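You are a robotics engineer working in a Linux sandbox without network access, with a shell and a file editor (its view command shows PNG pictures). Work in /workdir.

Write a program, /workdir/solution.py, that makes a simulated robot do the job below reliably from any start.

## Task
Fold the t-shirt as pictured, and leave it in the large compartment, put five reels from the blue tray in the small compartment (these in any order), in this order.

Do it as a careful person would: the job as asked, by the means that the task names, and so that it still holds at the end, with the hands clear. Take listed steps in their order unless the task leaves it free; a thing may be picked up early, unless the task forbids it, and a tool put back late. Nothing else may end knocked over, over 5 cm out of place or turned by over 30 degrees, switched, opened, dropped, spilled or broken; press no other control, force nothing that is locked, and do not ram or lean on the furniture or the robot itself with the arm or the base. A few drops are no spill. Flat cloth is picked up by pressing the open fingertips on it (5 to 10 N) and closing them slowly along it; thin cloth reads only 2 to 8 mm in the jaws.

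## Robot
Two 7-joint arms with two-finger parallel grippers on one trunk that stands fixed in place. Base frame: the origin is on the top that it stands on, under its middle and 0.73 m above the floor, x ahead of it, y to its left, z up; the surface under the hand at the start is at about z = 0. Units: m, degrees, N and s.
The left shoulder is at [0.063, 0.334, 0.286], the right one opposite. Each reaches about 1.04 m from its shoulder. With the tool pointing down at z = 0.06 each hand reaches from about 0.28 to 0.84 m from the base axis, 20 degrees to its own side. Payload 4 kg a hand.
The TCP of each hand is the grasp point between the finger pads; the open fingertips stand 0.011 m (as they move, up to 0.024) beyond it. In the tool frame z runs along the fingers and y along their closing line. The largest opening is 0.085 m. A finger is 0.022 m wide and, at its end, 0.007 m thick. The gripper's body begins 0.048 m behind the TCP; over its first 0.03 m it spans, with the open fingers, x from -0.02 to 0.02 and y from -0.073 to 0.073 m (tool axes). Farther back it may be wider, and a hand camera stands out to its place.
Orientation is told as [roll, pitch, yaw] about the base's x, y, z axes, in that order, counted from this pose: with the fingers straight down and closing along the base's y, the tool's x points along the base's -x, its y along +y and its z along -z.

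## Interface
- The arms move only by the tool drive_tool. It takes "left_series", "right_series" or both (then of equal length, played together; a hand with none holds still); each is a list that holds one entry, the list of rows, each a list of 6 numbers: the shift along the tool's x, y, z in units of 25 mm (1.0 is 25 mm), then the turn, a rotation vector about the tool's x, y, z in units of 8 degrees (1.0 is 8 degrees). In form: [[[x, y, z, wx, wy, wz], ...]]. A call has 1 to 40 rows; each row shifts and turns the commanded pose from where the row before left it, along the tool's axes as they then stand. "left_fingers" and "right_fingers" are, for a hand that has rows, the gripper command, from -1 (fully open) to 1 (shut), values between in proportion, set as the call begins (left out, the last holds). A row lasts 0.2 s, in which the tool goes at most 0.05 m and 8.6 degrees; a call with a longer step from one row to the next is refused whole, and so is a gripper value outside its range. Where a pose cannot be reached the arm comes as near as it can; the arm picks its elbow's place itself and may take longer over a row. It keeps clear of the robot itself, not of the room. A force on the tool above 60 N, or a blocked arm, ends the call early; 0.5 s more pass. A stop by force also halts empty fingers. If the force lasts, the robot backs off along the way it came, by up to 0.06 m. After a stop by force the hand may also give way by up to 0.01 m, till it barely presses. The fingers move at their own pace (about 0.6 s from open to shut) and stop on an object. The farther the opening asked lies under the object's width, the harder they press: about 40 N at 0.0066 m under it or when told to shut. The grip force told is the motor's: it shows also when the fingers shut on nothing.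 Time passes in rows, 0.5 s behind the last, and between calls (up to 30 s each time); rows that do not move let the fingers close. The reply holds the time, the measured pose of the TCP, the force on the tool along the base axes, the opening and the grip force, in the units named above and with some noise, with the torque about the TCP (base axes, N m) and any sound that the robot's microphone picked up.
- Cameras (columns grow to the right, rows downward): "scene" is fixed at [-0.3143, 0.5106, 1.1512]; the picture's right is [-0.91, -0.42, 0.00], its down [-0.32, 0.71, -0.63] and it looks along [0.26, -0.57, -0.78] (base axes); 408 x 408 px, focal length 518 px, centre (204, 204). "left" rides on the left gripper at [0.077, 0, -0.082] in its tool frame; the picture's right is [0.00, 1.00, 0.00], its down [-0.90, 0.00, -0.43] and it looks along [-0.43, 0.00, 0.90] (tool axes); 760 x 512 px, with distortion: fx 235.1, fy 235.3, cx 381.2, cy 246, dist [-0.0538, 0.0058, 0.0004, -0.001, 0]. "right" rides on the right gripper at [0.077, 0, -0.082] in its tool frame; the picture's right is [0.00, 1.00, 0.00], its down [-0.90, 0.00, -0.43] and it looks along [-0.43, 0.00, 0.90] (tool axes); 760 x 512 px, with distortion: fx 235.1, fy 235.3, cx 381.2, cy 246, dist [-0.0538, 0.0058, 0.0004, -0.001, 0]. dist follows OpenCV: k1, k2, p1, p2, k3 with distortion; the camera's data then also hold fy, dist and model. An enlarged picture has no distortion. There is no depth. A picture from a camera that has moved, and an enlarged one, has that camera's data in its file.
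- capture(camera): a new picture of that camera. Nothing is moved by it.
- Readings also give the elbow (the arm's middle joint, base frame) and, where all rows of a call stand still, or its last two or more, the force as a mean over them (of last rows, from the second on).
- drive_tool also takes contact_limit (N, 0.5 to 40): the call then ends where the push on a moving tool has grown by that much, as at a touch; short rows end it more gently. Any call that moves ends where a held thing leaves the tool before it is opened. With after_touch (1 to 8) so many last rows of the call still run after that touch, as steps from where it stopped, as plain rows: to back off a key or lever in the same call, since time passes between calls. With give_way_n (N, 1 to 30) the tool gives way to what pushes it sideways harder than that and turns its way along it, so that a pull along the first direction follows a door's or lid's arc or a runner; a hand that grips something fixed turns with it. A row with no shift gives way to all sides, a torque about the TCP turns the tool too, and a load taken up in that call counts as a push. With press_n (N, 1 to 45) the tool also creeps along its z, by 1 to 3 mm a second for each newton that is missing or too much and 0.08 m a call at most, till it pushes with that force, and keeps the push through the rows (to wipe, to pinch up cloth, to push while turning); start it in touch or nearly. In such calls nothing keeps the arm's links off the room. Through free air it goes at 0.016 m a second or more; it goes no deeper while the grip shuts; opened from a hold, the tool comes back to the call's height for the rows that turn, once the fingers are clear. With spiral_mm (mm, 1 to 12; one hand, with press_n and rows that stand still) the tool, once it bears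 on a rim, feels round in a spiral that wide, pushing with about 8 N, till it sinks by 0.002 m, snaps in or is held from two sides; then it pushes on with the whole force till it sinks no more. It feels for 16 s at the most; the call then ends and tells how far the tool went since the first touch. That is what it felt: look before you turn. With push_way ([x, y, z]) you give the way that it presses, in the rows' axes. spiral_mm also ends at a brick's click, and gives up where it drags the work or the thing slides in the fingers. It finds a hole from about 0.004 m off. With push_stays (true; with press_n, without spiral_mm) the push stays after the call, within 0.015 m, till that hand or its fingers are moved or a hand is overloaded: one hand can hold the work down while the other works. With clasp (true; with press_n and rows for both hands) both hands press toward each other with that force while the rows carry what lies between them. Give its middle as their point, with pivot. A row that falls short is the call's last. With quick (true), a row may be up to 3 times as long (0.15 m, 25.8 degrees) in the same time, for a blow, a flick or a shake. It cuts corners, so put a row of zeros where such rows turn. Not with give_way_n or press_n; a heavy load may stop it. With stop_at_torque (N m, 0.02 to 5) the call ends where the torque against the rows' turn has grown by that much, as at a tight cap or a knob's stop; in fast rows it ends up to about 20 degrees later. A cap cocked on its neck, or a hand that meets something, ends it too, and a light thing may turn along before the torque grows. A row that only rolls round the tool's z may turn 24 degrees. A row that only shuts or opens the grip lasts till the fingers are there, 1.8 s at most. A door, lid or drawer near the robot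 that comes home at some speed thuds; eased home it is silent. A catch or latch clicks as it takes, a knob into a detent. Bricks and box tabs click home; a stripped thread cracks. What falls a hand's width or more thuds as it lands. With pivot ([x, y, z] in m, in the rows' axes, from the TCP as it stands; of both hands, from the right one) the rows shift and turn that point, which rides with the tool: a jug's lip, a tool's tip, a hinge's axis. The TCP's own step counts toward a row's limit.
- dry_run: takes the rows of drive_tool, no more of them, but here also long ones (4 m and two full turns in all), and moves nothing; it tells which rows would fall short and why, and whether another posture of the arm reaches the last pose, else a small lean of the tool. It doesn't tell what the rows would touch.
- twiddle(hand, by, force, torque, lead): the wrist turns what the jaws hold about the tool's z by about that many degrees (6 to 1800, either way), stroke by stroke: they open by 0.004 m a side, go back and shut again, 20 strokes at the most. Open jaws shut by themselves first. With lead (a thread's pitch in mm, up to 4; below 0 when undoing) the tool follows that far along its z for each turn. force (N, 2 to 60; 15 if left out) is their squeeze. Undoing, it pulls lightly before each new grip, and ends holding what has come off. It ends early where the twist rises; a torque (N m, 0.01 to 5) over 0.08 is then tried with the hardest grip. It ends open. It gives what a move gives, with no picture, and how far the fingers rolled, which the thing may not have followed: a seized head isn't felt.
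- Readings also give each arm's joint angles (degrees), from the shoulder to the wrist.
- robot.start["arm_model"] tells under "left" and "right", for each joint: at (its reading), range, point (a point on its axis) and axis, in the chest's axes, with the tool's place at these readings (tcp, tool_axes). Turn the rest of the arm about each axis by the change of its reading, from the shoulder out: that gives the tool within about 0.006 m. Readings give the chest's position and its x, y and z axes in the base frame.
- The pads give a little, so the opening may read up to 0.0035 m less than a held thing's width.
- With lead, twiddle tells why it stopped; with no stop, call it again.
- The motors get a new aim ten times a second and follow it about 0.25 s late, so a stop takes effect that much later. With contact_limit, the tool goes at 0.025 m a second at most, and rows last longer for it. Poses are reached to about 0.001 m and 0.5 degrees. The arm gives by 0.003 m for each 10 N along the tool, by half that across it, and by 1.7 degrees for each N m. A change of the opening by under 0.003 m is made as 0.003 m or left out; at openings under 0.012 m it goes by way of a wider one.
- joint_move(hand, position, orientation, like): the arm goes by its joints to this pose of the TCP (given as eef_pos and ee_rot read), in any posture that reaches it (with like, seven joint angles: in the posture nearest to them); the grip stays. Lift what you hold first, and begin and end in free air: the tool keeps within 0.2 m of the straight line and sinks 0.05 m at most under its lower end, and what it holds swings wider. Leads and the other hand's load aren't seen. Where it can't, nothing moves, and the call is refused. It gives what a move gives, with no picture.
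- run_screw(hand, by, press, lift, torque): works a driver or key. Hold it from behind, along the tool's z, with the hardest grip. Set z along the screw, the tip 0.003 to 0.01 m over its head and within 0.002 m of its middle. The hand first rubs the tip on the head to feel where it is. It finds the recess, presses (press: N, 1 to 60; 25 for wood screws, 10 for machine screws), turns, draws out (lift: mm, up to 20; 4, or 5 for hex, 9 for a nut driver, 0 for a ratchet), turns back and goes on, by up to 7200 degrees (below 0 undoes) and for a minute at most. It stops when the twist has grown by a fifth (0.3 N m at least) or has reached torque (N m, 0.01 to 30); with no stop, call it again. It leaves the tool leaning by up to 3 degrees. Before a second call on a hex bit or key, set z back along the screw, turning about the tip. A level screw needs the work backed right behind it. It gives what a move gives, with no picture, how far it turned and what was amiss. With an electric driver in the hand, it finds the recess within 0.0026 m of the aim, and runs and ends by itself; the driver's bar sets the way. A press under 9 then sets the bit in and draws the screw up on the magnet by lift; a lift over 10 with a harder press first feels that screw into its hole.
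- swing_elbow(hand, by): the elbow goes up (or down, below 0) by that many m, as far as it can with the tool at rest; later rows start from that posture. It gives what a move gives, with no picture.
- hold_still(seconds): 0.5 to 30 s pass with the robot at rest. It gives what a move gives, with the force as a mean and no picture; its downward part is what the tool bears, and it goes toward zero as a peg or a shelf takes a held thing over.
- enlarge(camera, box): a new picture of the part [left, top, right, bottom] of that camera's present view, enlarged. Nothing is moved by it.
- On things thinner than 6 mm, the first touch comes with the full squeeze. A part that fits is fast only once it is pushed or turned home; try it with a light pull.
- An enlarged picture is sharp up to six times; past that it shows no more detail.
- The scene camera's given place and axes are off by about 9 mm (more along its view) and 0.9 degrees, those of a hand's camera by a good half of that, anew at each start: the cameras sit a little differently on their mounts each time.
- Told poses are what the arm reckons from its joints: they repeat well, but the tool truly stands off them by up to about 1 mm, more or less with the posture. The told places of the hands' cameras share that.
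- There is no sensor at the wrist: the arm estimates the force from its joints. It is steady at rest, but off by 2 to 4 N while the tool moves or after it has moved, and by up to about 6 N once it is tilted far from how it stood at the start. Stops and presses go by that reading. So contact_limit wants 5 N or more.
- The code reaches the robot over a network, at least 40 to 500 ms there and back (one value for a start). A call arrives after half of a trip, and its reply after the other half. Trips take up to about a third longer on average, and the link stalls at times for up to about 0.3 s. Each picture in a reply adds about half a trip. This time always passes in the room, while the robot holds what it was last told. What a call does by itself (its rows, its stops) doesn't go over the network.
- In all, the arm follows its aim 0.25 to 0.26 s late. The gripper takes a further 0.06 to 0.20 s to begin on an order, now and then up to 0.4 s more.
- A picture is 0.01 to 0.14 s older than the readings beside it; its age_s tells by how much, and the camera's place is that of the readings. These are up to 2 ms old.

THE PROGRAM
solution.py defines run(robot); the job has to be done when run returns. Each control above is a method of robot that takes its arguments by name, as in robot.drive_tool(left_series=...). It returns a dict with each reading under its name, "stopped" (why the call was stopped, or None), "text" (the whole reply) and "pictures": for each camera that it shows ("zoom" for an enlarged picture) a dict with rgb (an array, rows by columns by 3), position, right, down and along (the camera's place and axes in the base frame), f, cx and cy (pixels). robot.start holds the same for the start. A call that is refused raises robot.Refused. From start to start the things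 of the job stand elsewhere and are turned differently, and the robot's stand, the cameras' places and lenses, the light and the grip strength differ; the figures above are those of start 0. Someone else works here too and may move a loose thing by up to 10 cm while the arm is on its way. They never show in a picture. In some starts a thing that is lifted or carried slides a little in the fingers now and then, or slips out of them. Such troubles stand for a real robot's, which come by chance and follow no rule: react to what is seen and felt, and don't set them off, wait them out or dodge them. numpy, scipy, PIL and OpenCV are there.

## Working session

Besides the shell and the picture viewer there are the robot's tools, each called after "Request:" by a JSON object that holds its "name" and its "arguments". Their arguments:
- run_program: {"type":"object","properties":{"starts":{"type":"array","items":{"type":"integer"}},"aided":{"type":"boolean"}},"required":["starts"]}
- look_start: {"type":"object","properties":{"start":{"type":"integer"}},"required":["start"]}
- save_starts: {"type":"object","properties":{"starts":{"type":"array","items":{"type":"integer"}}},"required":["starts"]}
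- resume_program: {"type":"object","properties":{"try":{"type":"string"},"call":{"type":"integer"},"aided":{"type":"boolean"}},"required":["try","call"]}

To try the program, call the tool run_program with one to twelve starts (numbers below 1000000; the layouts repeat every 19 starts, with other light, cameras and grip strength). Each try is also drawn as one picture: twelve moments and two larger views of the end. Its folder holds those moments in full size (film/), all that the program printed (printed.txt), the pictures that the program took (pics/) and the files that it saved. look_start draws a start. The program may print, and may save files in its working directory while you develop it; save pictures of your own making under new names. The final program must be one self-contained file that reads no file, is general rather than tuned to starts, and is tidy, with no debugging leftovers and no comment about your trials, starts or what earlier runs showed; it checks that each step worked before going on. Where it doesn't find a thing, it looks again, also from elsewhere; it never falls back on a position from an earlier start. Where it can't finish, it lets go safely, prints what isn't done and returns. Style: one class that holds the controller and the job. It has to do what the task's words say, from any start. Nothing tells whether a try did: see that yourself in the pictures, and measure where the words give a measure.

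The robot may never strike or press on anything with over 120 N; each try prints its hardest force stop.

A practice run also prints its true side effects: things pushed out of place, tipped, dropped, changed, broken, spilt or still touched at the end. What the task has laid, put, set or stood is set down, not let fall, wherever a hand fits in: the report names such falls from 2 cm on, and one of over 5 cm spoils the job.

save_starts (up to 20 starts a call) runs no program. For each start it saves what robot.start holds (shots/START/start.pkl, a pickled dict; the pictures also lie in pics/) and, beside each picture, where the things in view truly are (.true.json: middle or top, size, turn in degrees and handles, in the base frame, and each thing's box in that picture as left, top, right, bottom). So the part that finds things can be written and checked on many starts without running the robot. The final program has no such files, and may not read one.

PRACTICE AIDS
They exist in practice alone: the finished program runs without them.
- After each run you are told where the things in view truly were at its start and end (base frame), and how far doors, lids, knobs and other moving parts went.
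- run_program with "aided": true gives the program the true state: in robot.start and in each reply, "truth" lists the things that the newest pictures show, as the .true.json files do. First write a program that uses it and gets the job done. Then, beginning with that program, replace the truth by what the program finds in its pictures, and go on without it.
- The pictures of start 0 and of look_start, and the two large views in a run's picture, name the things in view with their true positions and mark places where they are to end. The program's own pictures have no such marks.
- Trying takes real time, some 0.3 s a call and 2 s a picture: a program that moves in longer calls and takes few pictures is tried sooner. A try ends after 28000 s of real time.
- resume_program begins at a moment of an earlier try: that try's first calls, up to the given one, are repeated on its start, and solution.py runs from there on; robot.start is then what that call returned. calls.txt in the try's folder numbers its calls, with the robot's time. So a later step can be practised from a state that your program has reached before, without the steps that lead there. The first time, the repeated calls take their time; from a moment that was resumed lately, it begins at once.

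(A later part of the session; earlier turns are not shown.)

```bash
cd /workdir && ls && wc -l src/*.py && cat src/00_head.py src/50_motion.py src/55_posture.py
```

```text
__pycache__
after.py
dev.py
exp1.py
exp10.py
exp11.py
exp12.py
exp13.py
exp14.py
exp15.py
exp2.py
exp3.py
exp4.py
exp5.py
exp6.py
exp7.py
exp8.py
exp9.py
fake.py
kin.py
lib.py
mont.py
old
pics
runs
shots
show.sh
solution.py
src
start0
summ.py
t2.py
t_a.py
t_cal.py
t_fake1.py
t_fake2.py
t_find.py
t_rect.py
t_shirt.py
t_st.py
w
  160 src/00_head.py
   66 src/10_view.py
   42 src/12_mount.py
  104 src/14_find.py
  123 src/16_shirt.py
  166 src/50_motion.py
   73 src/55_posture.py
   85 src/60_look.py
  100 src/65_rigid.py
  221 src/70_spread.py
  183 src/75_fold.py
  131 src/80_reels.py
   55 src/90_job.py
 1509 total
"""Spread and fold a t-shirt, lay it in the kit tray, then move five reels into the tray."""
from types import SimpleNamespace

import cv2
import numpy as np
from scipy import ndimage
from scipy.optimize import least_squares
from scipy.spatial import cKDTree
from scipy.spatial.transform import Rotation

HANDS = ("left", "right")
SIDE = {"left": 1.0, "right": -1.0}
DOWN = np.diag([-1.0, 1.0, -1.0])   # tool axes with the fingers straight down
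UP = np.array([0.0, 0.0, 1.0])
UPPER_ARM, FOREARM = 0.421, 0.314
WRIST = 0.31                        # from the wrist joint to the TCP
OPEN = 0.085                        # largest opening of the jaws
WALL = 0.65                         # x of the wall behind the bench
TIPS = 0.0243                       # from the TCP to the closed fingertips
MIDDLE = -0.15                      # y of the strip of bench on which both hands work
PANEL_HALF, PANEL_LEAN = 0.21, 30.0  # half the leaflet's width, and how far it leans back
TRAY = (0.1775, 0.1175, 0.022)      # the kit tray: half its length, half its width, its height
FLOOR = 0.004                       # height of the trays' floors
LARGE, SMALL = 0.039, -0.137        # middles of the compartments along the kit tray
REEL, REEL_TOP = 0.033, 0.026       # a reel's width, and the height of its top in a tray
CARRY = 0.038                       # how high a reel is lifted on its way
HAND_OVER = np.array([0.448, -0.54, 0.0])   # where the leaflet goes from one hand to the other
PARKED = np.array([0.448, -0.97, 0.0])      # and where it waits
PATIENCE = 1700                     # no new attempt on the shirt begins after so many seconds


class Failed(Exception):
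    """A step did not work out."""


# ---------------------------------------------------------------- geometry

def unit(v):
    v = np.asarray(v, float)
    return v / max(np.linalg.norm(v), 1e-12)


def at(xy, z):
    return np.array([xy[0], xy[1], z], float)


def heading(degrees):
    return np.array([np.cos(np.radians(degrees)), np.sin(np.radians(degrees))])


def bearing(v):
    return float(np.degrees(np.arctan2(v[1], v[0])))


def left_of(v):
    return np.array([-v[1], v[0]], float)


def turn(axis, degrees):
    """Rotation matrix about a unit axis."""
    x, y, z = axis
    k = np.array([[0, -z, y], [z, 0, -x], [-y, x, 0]])
    a = np.radians(degrees)
    return np.eye(3) + np.sin(a) * k + (1 - np.cos(a)) * k @ k


def placed(pose, points):
    """Points (flat or with height) of a thing's own frame in the base frame, for its pose (x, y, turn)."""
    points = np.asarray(points, float)
    size = points.shape[-1]
    return points @ turn(UP, pose[2])[:size, :size].T + at(pose, 0)[:size]


def own(pose, points):
    """Flat points of the base frame in a thing's own frame."""
    return (np.asarray(points, float) - pose[:2]) @ turn(UP, pose[2])[:2, :2]


def rpy(roll=0.0, pitch=0.0, yaw=0.0):
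    return Rotation.from_euler("xyz", [roll, pitch, yaw], degrees=True).as_matrix() @ DOWN


def tool(along, closing):
    """Tool axes from the way the fingers point and their closing line."""
    z = unit(along)
    y = np.asarray(closing, float)
    y = unit(y - z * (y @ z))
    return np.column_stack([np.cross(y, z), y, z])


def rotvec(matrix):
    return Rotation.from_matrix(matrix).as_rotvec()


def tip_length(gap):
    """How far the fingertips stand beyond the TCP at this opening."""
    return float(np.interp(gap, [0.0, 0.02, 0.043, 0.06, 0.075, OPEN],
                           [0.0243, 0.0238, 0.0217, 0.0187, 0.0148, 0.011]))


def wall_room(tcp, rot):
    """Room (m) left between the wall and the gripper with its camera."""
    parts = [([0.077, 0, -0.082], 0.04), ([0, 0.05, -0.06], 0.028), ([0, -0.05, -0.06], 0.028),
             ([0, 0, -WRIST], 0.055)]
    return min(WALL - (tcp + rot @ centre)[0] - radius for centre, radius in parts)


def flip_if(rot, wrong):
    """The same grip with the camera on the other side, if it is on the wrong one."""
    return rot @ turn(UP, 180) if wrong else rot


def with_tips_at(xy, z, rot):
    """The pose that has the closed fingertips at this place."""
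    return at(xy, z) - TIPS * rot[:, 2], rot


def raised(pose, by):
    return pose[0] + by * UP, pose[1]


def together(steps):
    """The paths of the hands from a list of steps, each of which has a pose for every hand."""
    return {hand: [step[hand] for step in steps] for hand in steps[0]}


def project(cam, points):
    """Pixels of points given in the base frame."""
    d = np.asarray(points, float) - cam["position"]
    depth = np.maximum(d @ cam["along"], 1e-4)
    x, y = d @ cam["right"] / depth, d @ cam["down"] / depth
    if cam.get("dist") is not None:
        k1, k2, p1, p2, k3 = cam["dist"]
        r2 = np.minimum(x * x + y * y, 9.0)
        g = 1 + r2 * (k1 + r2 * (k2 + r2 * k3))
        x, y = (x * g + 2 * p1 * x * y + p2 * (r2 + 2 * x * x),
                y * g + p1 * (r2 + 2 * y * y) + 2 * p2 * x * y)
    return np.stack([cam["cx"] + cam["f"] * x, cam["cy"] + cam.get("fy", cam["f"]) * y], -1)


def rays(cam, pixels):
    """Lines of sight of pixels, in the base frame."""
    pixels = np.asarray(pixels, float)
    x0 = (pixels[..., 0] - cam["cx"]) / cam["f"]
    y0 = (pixels[..., 1] - cam["cy"]) / cam.get("fy", cam["f"])
    x, y = x0, y0
    if cam.get("dist") is not None:
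        k1, k2, p1, p2, k3 = cam["dist"]
        for _ in range(10):
            r2 = x * x + y * y
            g = 1 + r2 * (k1 + r2 * (k2 + r2 * k3))
            x, y = ((x0 - 2 * p1 * x * y - p2 * (r2 + 2 * x * x)) / g,
                    (y0 - p1 * (r2 + 2 * y * y) - 2 * p2 * x * y) / g)
    return x[..., None] * cam["right"] + y[..., None] * cam["down"] + cam["along"]


def on_plane(cam, pixels, z=0.0):
    d = rays(cam, pixels)
    return cam["position"] + d * ((z - cam["position"][2]) / d[..., 2])[..., None]


class Packer:
    """The controller and the job."""

    def __init__(self, robot):
        self.robot = robot
        self.state = robot.start
        self.models = robot.start["arm_model"]
        self.chest = np.array(robot.start["chest position"])
        self.shut = dict.fromkeys(HANDS, False)
        self.mounts, self.wood = {}, {}
        self.place, self.home = {}, {}      # where the leaflet and the kit tray are, and belong
        self.reels = []

    # ------------------------------------------------------------ arm model

    def pose(self, hand):
        return np.array(self.state[hand + "_eef_pos"]), rpy(*self.state[hand + "_ee_rot"])

    def gap(self, hand):
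        return self.state[hand + "_finger_gap"]

    def tips(self, hand):
        position, rot = self.pose(hand)
        return position + TIPS * rot[:, 2]

    def holds(self, hand):
        return self.shut[hand] and self.gap(hand) > 0.001

    def base(self, hand):
        return np.array(self.models[hand]["point"][0][:2]) + self.chest[:2]

    def forward(self, hand, joints):
        """TCP, tool axes, and the points and axes of the joints."""
        model = self.models[hand]
        rot, shift = np.eye(3), self.chest.copy()
        points, axes = [], []
        for point, axis, zero, angle in zip(model["point"], model["axis"], model["at"], joints):
            points.append(rot @ point + shift)
            axes.append(rot @ axis)
            rot = rot @ turn(axis, angle - zero)
            shift = points[-1] - rot @ point
        return (rot @ model["tcp"] + shift, rot @ np.transpose(model["tool_axes"]),
                np.array(points), np.array(axes))

    def shortfall(self, hand, poses):
        """How far (m) the arm would stay off the worst of these poses, taken in turn."""
        joints = np.array(self.state[hand + "_joint angles"], float)
        low, high = np.transpose(self.models[hand]["range"]) + [[2.0], [-2.0]]
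        worst, twist = 0.0, max(abs(joints[2]), 40)
        for position, rot in poses:
            for _ in range(6):
                tcp, axes, points, hinges = self.forward(hand, joints)
                error = np.r_[position - tcp, 0.3 * rotvec(rot @ axes.T)]
                if np.linalg.norm(error) < 0.002:
                    break
                jac = np.vstack([np.cross(hinges, tcp - points).T, 0.3 * hinges.T])
                inverse = jac.T @ np.linalg.inv(jac @ jac.T + 3e-4 * np.eye(6))
                elbow_up = np.eye(7)[2] * np.radians(-0.15 * joints[2])
                step = inverse @ error + (np.eye(7) - inverse @ jac) @ elbow_up
                joints = np.clip(joints + np.clip(np.degrees(step), -25, 25), low, high)
            worst = max(worst, np.linalg.norm(error) + 0.001 * max(abs(joints[2]) - twist, 0))
        return worst

    # ------------------------------------------------------------ motion

    @staticmethod
    def between(start, end, turns=0):
        """A function 0..1 -> pose from start to end, with the length and the angle of that way."""
        (p0, r0), (p1, r1) = start, end
        axis = np.cross(r0[:, 2], r1[:, 2])
        lean = np.degrees(np.arctan2(np.linalg.norm(axis), r0[:, 2] @ r1[:, 2]))
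        axis = unit(axis)
        rest = (turn(axis, lean) @ r0).T @ r1
        spin = np.degrees(np.arctan2(rest[1, 0], rest[0, 0])) + 360 * turns

        def pose(t):
            return p0 + t * (p1 - p0), turn(axis, t * lean) @ r0 @ turn(UP, t * spin)
        return pose, np.linalg.norm(p1 - p0), np.hypot(lean, spin)

    def way_round(self, hand, start, end):
        """The waypoint for the pose end, with the hand rolling the way that its wrist allows."""
        ways = {turns: self.between(start, end, turns) for turns in (0, 1, -1)}
        best = None
        for turns in sorted(ways, key=lambda k: ways[k][2]):
            pose, length, angle = ways[turns]
            short = self.shortfall(hand, map(pose, np.linspace(0, 1, int(max(length / 0.08, angle / 20)) + 2)))
            if best is None or short < best[1] - 0.01:
                best = turns, short
            if short < 0.006:
                break
        return (*end, best[0])

    def call(self, name, **arguments):
        try:
            self.state = {**self.state, **getattr(self.robot, name)(**arguments)}
        except self.robot.Refused as refusal:
            raise Failed(f"{name} was refused: {refusal}")
        return self.state

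    def drive(self, paths, speed=0.2, spin=40.0, gaps=None, rest=0, **options):
        """Take the hands through their waypoints together. Returns why it stopped early, or None.

        A waypoint is a position, or (position, tool axes), or (position, tool axes, whole turns on the way).
        """
        legs = {}
        for hand, waypoints in paths.items():
            last, legs[hand] = self.pose(hand), []
            for waypoint in waypoints:
                if not isinstance(waypoint, tuple):
                    waypoint = (waypoint, last[1])
                end = (np.asarray(waypoint[0], float), waypoint[1])
                legs[hand].append(self.between(last, end, *waypoint[2:]))
                last = end
        times = {hand: np.array([max(length / speed, angle / spin, 1e-3) for _, length, angle in leg])
                 for hand, leg in legs.items()}
        if len({len(t) for t in times.values()}) == 1:
            times = dict.fromkeys(times, np.max(list(times.values()), axis=0))
        count = int(np.ceil(max(t.sum() for t in times.values()) / 0.2))
        rows = {}
        for hand, leg in legs.items():
            ends = np.r_[0, np.cumsum(times[hand])]
            marks = np.interp(np.linspace(0, ends[-1], count + 1), ends, np.arange(len(ends)))
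            poses = [leg[i][0](m - i) for m in marks for i in [min(int(m), len(leg) - 1)]]
            if min(wall_room(*pose) for pose in poses) < min(wall_room(*poses[0]), 0.0) - 0.004:
                raise Failed(f"the {hand} hand would touch the wall")
            rows[hand] = [np.r_[r0.T @ (p1 - p0) / 0.025, np.degrees(rotvec(r0.T @ r1)) / 8].tolist()
                          for (p0, r0), (p1, r1) in zip(poses, poses[1:])] + [[0.0] * 6] * rest
        if speed > 0.24 or spin > 42:
            options["quick"] = True
        for hand, gap in (gaps or {}).items():
            options[hand + "_fingers"] = self.finger_command(hand, gap)
        for first in range(0, count + rest, 40):
            series = {hand + "_series": [r[first:first + 40]] for hand, r in rows.items()}
            if self.call("drive_tool", **series, **options)["stopped"]:
                return self.state["stopped"]
        return None

    def move(self, paths, *pace, **options):
        """The same, for a way on which nothing should stop the hands."""
        stopped = self.drive(paths, *pace, **options)
        if stopped:
            raise Failed(stopped)
        for hand, waypoints in paths.items():
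            goal = waypoints[-1][0] if isinstance(waypoints[-1], tuple) else waypoints[-1]
            if np.linalg.norm(self.pose(hand)[0] - goal) > 0.02:
                raise Failed(f"the {hand} hand fell short of its goal")

    def feel_to(self, hand, goal):
        """Go gently to a pose, unless the hand is stopped twice by a touch. Returns how far off it ends."""
        for _ in range(2):
            if not self.drive({hand: [goal]}, contact_limit=10):
                break
        return np.linalg.norm(self.pose(hand)[0] - goal[0])

    def finger_command(self, hand, gap):
        self.shut[hand] = gap == 0
        return float(np.clip(1 - 2 * gap / OPEN, -1, 1))

    def jaws(self, gaps, rows=1, **options):
        """Set the openings with the arms at rest."""
        for hand, gap in gaps.items():
            options[hand + "_series"] = [[[0.0] * 6] * rows]
            options[hand + "_fingers"] = self.finger_command(hand, gap)
        self.call("drive_tool", **options)

    def strain(self, hand, tcp, along):
        """How far (m) the wrist lies outside its easy room, for fingers pointing these ways."""
        wrist = tcp - WRIST * along
        flat = wrist[..., :2] - self.base(hand)
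        radius = np.linalg.norm(flat, axis=-1)
        rise = wrist[..., 2] - self.chest[2]
        span = np.hypot(radius, rise)
        bend = np.arccos(np.clip((span ** 2 + FOREARM ** 2 - UPPER_ARM ** 2) / (2 * span * FOREARM), -1, 1))
        slope = np.arctan2(rise, radius) - bend
        outward = np.sum(along[..., :2] * flat, axis=-1) / radius
        kink = np.degrees(np.arccos(np.clip(outward * np.cos(slope) + along[..., 2] * np.sin(slope), -1, 1)))
        excess = [0.22 - radius, 0.258 - span, span - 0.705, (kink - 108) / 200,
                  wrist[..., 0] - (WALL - 0.06), 0.14 - np.hypot(wrist[..., 0], wrist[..., 1])]
        return sum(np.maximum(e, 0) for e in excess)

    def easy(self, hand, tcp, closing, camera=None, lean=(0.0, 0.0), level=False):
        """A pose with the fingers as near to pointing down as the arm allows with ease.

        closing is the level closing line, camera the side on which the camera should ride,
        lean the wanted level part of the fingers' way. With level, both tips stay equally high.
        """
        tcp, closing = np.asarray(tcp, float), unit(closing[:2])
        steps = np.arange(-0.9, 0.901, 0.03)
        across, lengthwise = np.meshgrid(steps, [0.0] if level else steps)
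        flat = (across[..., None] * left_of(closing) + lengthwise[..., None] * closing).reshape(-1, 2)
        flat = flat[np.linalg.norm(flat, axis=1) < 0.95]
        along = np.c_[flat, -np.sqrt(1 - np.sum(flat ** 2, axis=1))]
        cost = np.sum((flat - lean) ** 2, axis=1) + 30 * self.strain(hand, tcp, along)
        rot = tool(along[np.argmin(cost)], at(closing, 0))
        if camera is None:
            camera = tcp[:2] - self.base(hand)
        rot = flip_if(rot, rot[:2, 0] @ np.asarray(camera)[:2] < 0)
        return tcp, rot

    def fingers_at(self, hand, xy, z, camera, lean=(0.0, 0.0), level=False):
        """An easy pose with the closed fingertips at this place and the camera on this side."""
        camera = np.asarray(camera, float)
        return with_tips_at(xy, z, self.easy(hand, at(xy, z + TIPS), left_of(camera), camera, lean, level)[1])

    def travel(self, goals, gaps=None, height=0.2):
        """Take empty hands to these poses, crossing the bench no lower than height."""
        paths = {}
        for hand, (position, rot) in goals.items():
            lifted = raised(self.pose(hand), max(height - self.pose(hand)[0][2], 0.0))
            over = at(position, max(position[2], height)), rot
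            paths[hand] = [lifted, self.way_round(hand, lifted, over), position]
        self.move(paths, 0.36, 75.0, gaps=gaps)

    def rest_pose(self, hand, camera=1):
        return self.easy(hand, [0.33, 0.17 if hand == "left" else -0.52, 0.33], (0, 1), (camera, 0))

    def raise_elbow(self, hand):
        """Bring an elbow that has wandered to the side back over the arm."""
        joints = self.state[hand + "_joint angles"]
        if abs(joints[2]) < 45 and abs(joints[4]) < 100:
            return
        position, rot = self.pose(hand)
        swing = bearing(position[:2] - WRIST * rot[:2, 2] - self.base(hand))
        roll = (swing - bearing(rot[:, 0]) + 180) % 360 - 180
        like = [-SIDE[hand] * swing, 20.0, 0.0, 85.0, 0.0, 75.0, SIDE[hand] * roll]
        angles = Rotation.from_matrix(rot @ DOWN).as_euler("xyz", degrees=True)
        self.call("joint_move", hand=hand, position=position.tolist(), orientation=angles.tolist(),
                  like=[float(np.clip(a, -174, 174)) for a in like])

    def rest(self, *hands):
        """Take empty hands to their own sides, high over the bench."""
        hands = hands or HANDS
        away = [hand for hand in hands if np.linalg.norm(self.pose(hand)[0] - self.rest_pose(hand)[0]) > 0.01]
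        if away:
            self.travel({hand: self.rest_pose(hand) for hand in away}, height=0.15)
        for hand in hands:
            self.raise_elbow(hand)
```

```bash
cd /workdir && cat src/60_look.py src/65_rigid.py src/90_job.py
```

```text
    # ------------------------------------------------------------ looking

    def raw_picture(self, hand, box=None):
        reply = self.call("enlarge", camera=hand, box=box) if box else self.call("capture", camera=hand)
        return self.prepared(reply["pictures"]["zoom" if box else hand])

    @staticmethod
    def prepared(picture):
        cam = dict(picture, **{key: np.array(picture[key], float) for key in ("position", "right", "down", "along")})
        cam["free"] = free_of_gripper(cam)
        return cam

    def corrected(self, hand, cam):
        return dict(remounted(cam, self.mounts[hand]), wood=self.wood[hand],
                    tint=chroma(cam["rgb"], 0.7) - self.wood[hand])

    def picture(self, hand, box=None):
        return self.corrected(hand, self.raw_picture(hand, box))

    def survey(self):
        """Look around with both hands: learn how the cameras sit, and find the rigid things."""
        self.travel({hand: self.rest_pose(hand, -1) for hand in HANDS}, dict.fromkeys(HANDS, OPEN), 0.35)
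        pictures = [(hand, self.raw_picture(hand)) for hand in HANDS]
        for x, out, z, side, lean in ((0.30, 0.02, 0.27, 125, (0.35, -0.25)), (0.36, -0.02, 0.36, 70, (-0.2, -0.3)),
                                      (0.28, 0.04, 0.25, 15, (0.1, 0.1)), (0.33, 0.0, 0.33, -40, (0.2, -0.35)),
                                      (0.30, 0.0, 0.33, 0, (0.3, 0.0))):
            paths = {}
            for hand, s in SIDE.items():
                camera = heading(-s * side)
                goal = self.easy(hand, [x, -0.2 + s * (0.3 + out), z], left_of(camera), camera, (lean[0], s * lean[1]))
                paths[hand] = [self.way_round(hand, self.pose(hand), goal)]
            self.move(paths, 0.3, 70)
            pictures += [(hand, self.raw_picture(hand)) for hand in HANDS]
        self.mounts = mount_offsets(pictures)
        for hand in HANDS:
            self.wood[hand] = np.median([wood_colour(cam) for h, cam in pictures if h == hand], axis=0)
        cams = [self.corrected(hand, cam) for hand, cam in pictures]
        self.reels = reels_in(cams[2], (0.0, 0.5, -0.05, 0.38))
        for thing, y in ((LEAFLET, -0.25), (KIT_TRAY, -0.55)):
            if not self.spot(thing, cams[-2:]):
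                self.look_for(thing, y)

    def spot(self, thing, cams):
        """Search these pictures for a rigid thing, and note its place."""
        pose, score = search(thing, cams)
        pose = refine(thing, cams, pose) if score > 0.6 else None
        if pose is not None:
            self.place[thing.name] = pose
        return pose is not None

    def look_for(self, thing, y):
        """Find a rigid thing that was last about at this y, looking from one place after another."""
        self.rest()
        for shift, z in ((0.0, 0.33), (0.15, 0.38), (-0.15, 0.38), (0.3, 0.35), (-0.3, 0.35)):
            there = float(np.clip(y + shift, -0.75, 0.15))
            hand = "left" if there > -0.2 else "right"
            self.travel({hand: self.easy(hand, [0.3, there, z], (0, 1), (1, 0), (0.3, 0))}, {hand: OPEN}, 0.33)
            found = self.spot(thing, [self.picture(hand)])
            self.rest(hand)
            if found:
                return
        raise Failed(f"the {thing.name} was not found")

    def confirm(self, thing, hand):
        """Whether the hand's camera, where it is, sees the thing about at its noted place."""
        pose = refine(thing, [self.picture(hand)], self.place[thing.name])
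        if pose is not None:
            self.place[thing.name] = pose
        return pose is not None

    def overview(self, hand="left", y=MIDDLE):
        """A picture of the middle of the bench from straight above."""
        self.travel({hand: (np.array([0.375, y, 0.39]), rpy(0, 5, 0))}, {hand: OPEN})
        return self.picture(hand, [140, 0, 620, 300])

    def see_shirt(self, z=0.003):
        """Clear the view and look at the shirt, whose edges are about at height z."""
        self.rest()
        for hand, y in (("left", MIDDLE), ("left", 0.05), ("right", -0.55)):
            shirt = shirt_in(self.overview(hand, y), z)
            if shirt:
                return shirt
            self.rest(hand)
        raise Failed("the shirt was not found")

    # ------------------------------------------------------------ sliding the leaflet and the kit tray

    def approach(self, thing, hand, standing, gap, height):
        """Take the hand to where standing(pose) says, and make sure that the thing is still there."""
        for _ in range(4):
            before = self.place[thing.name]
            self.travel({hand: standing(before)}, {hand: gap}, height)
            if not self.confirm(thing, hand):
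                self.look_for(thing, before[1])
            elif np.linalg.norm(self.place[thing.name][:2] - before[:2]) < 0.03:
                return self.place[thing.name]
        raise Failed(f"the {thing.name} is not where it was seen")

    @staticmethod
    def leaflet_grip(pose):
        """The grip on the leaflet's left edge, turned so little that the wrist keeps off the wall."""
        edge = placed(pose, on_panel(PANEL_HALF - 0.005, 0.095))
        frame = (0, 0, max(pose[2], -4.0))
        slope, right = placed(frame, on_panel(0, 1)), placed(frame, (0, -1, 0))
        rot = tool(right - 0.25 * slope, np.cross(right, slope))
        return edge, flip_if(rot, rot[2, 0] < 0)

    def slide_leaflet(self, hand, goal):
        """Slide the leaflet to a pose by its left edge. Returns where it stood."""
        def standing(pose):
            position, rot = self.leaflet_grip(pose)
            return position - 0.12 * rot[:, 2] + [-0.04, 0.0, 0.02], rot
        goal = np.r_[goal[:2], max(goal[2], -4.0)]
        origin = None
        for _ in range(4):
            pose = self.approach(LEAFLET, hand, standing, 0.05, 0.3)
            origin = pose if origin is None else origin
            if np.linalg.norm(pose[:2] - goal[:2]) < 0.015 and abs(pose[2] - goal[2]) < 15:
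                break
            position, rot = self.leaflet_grip(pose)
            self.move({hand: [(position - 0.05 * rot[:, 2], rot)]})
            self.drive({hand: [position]}, 0.05)
            self.jaws({hand: 0})
            if self.holds(hand):
                near, far = sorted((pose, goal), key=lambda p: -p[1])
                square = np.array([far[0], near[1] - 0.03, 0.0])
                way = [square, goal] if near[1] - far[1] > 0.05 else [goal]
                self.drive({hand: [self.leaflet_grip(p) for p in way]}, 0.12, 15)
                position, rot = self.pose(hand)
                angle = bearing(np.cross(UP, rot[:, 1]) * np.sign(np.cross(UP, rot[:, 1])[1])) - 90
                self.place["leaflet"] = np.r_[(position - self.leaflet_grip(np.r_[0, 0, angle])[0])[:2], angle]
            self.jaws({hand: 0.05})
            self.move({hand: [position - 0.06 * rot[:, 2], standing(self.place["leaflet"])]})
            if self.confirm(LEAFLET, hand) and np.linalg.norm(self.place["leaflet"][:2] - goal[:2]) < 0.015:
                break
        else:
            raise Failed("the leaflet did not follow the hand")
        self.drive({hand: [raised(self.pose(hand), 0.1)]})
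        self.rest(hand)
        return origin

    def park_leaflet(self):
        """Slide the leaflet along the wall to the right, out of the way."""
        self.rest()
        self.home["leaflet"] = self.place["leaflet"]
        if self.place["leaflet"][1] > HAND_OVER[1]:
            self.home["leaflet"] = self.slide_leaflet("left", HAND_OVER)
        self.slide_leaflet("right", PARKED)

    def return_leaflet(self):
        self.rest()
        home = self.home["leaflet"]
        if self.place["leaflet"][1] < HAND_OVER[1] - 0.02:
            self.slide_leaflet("right", HAND_OVER if home[1] > HAND_OVER[1] else home)
        if home[1] > HAND_OVER[1]:
            self.slide_leaflet("left", home)

    def tray_grip(self, pose):
        """The right hand's grip on the kit tray's right wall."""
        ahead = heading(pose[2])
        return self.fingers_at("right", placed(pose, (LARGE, 0.002 - TRAY[1])), 0.01, ahead, level=True)

    def slide_tray(self, goal):
        """Slide the kit tray to a pose, passing in front of the right arm's foot."""
        def standing(pose):
            return raised(self.tray_grip(pose), 0.16)
        for attempt in range(4):
            pose = self.approach(KIT_TRAY, "right", standing, 0.06, 0.2)
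            self.home.setdefault("kit tray", pose)
            if np.linalg.norm(pose[:2] - goal[:2]) < 0.008 and abs(pose[2] - goal[2]) < 3:
                return
            grip = self.tray_grip(pose)
            self.move({"right": [raised(grip, 0.025)]}, gaps={"right": 0.018})
            if self.feel_to("right", grip) < 0.005:
                self.jaws({"right": 0})
            if self.holds("right"):
                way = [goal]
                if (pose[1] < -0.5) != (goal[1] < -0.5):
                    way.insert(0, np.array([0.305, -0.53, 0.0]))
                if not self.drive({"right": [self.tray_grip(p) for p in way]}, 0.1, 15):
                    self.place["kit tray"] = goal
            self.jaws({"right": 0.018})
            self.move({"right": [raised(self.pose("right"), 0.05)]})
        raise Failed("the kit tray did not follow the hand")

    # ------------------------------------------------------------ the job

    def let_go(self):
        """Set down what the hands hold where they are, and lift them off."""
        for hand in HANDS:
            if self.holds(hand):
                position = self.pose(hand)[0]
                if position[2] > 0.12:
                    self.drive({hand: [at(position, 0.12)]}, 0.1)
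                self.drive({hand: [at(position, TIPS + 0.004)]}, contact_limit=8)
        self.jaws({hand: min(self.gap(hand) + 0.02, OPEN) for hand in HANDS})
        self.drive({hand: [raised(self.pose(hand), 0.08)] for hand in HANDS}, 0.1)

    def attempt(self, what, step):
        """Run a step. If it fails, let go, tell what is not done, and return False."""
        try:
            step()
            return True
        except Failed as trouble:
            print(f"Not done: {what} ({trouble}).")
            try:
                self.let_go()
            except Failed:
                print("The hands could not be lifted off.")
            return False

    def stow_shirt(self):
        flaws = self.pack_shirt()
        if flaws:
            print("Not done: the shirt is in the tray, but " + ", and ".join(flaws) + ".")

    def stow_reels(self):
        count = self.pack_reels()
        if count < 5:
            raise Failed(f"only {count} of them are there")

    def return_tray(self):
        self.rest()
        self.slide_tray(self.home["kit tray"])

    def work(self):
        if not (self.attempt("finding the things", self.survey)
                and self.attempt("moving the leaflet aside", self.park_leaflet)
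                and self.attempt("folding the shirt into the large compartment", self.stow_shirt)
                and self.attempt("putting five reels into the small compartment", self.stow_reels)):
            print("The job is not finished.")
        if "kit tray" in self.home:
            self.attempt("putting the kit tray back", self.return_tray)
        if "leaflet" in self.home:
            self.attempt("putting the leaflet back", self.return_leaflet)
        self.attempt("taking the hands away", self.rest)


def run(robot):
    Packer(robot).work()
```

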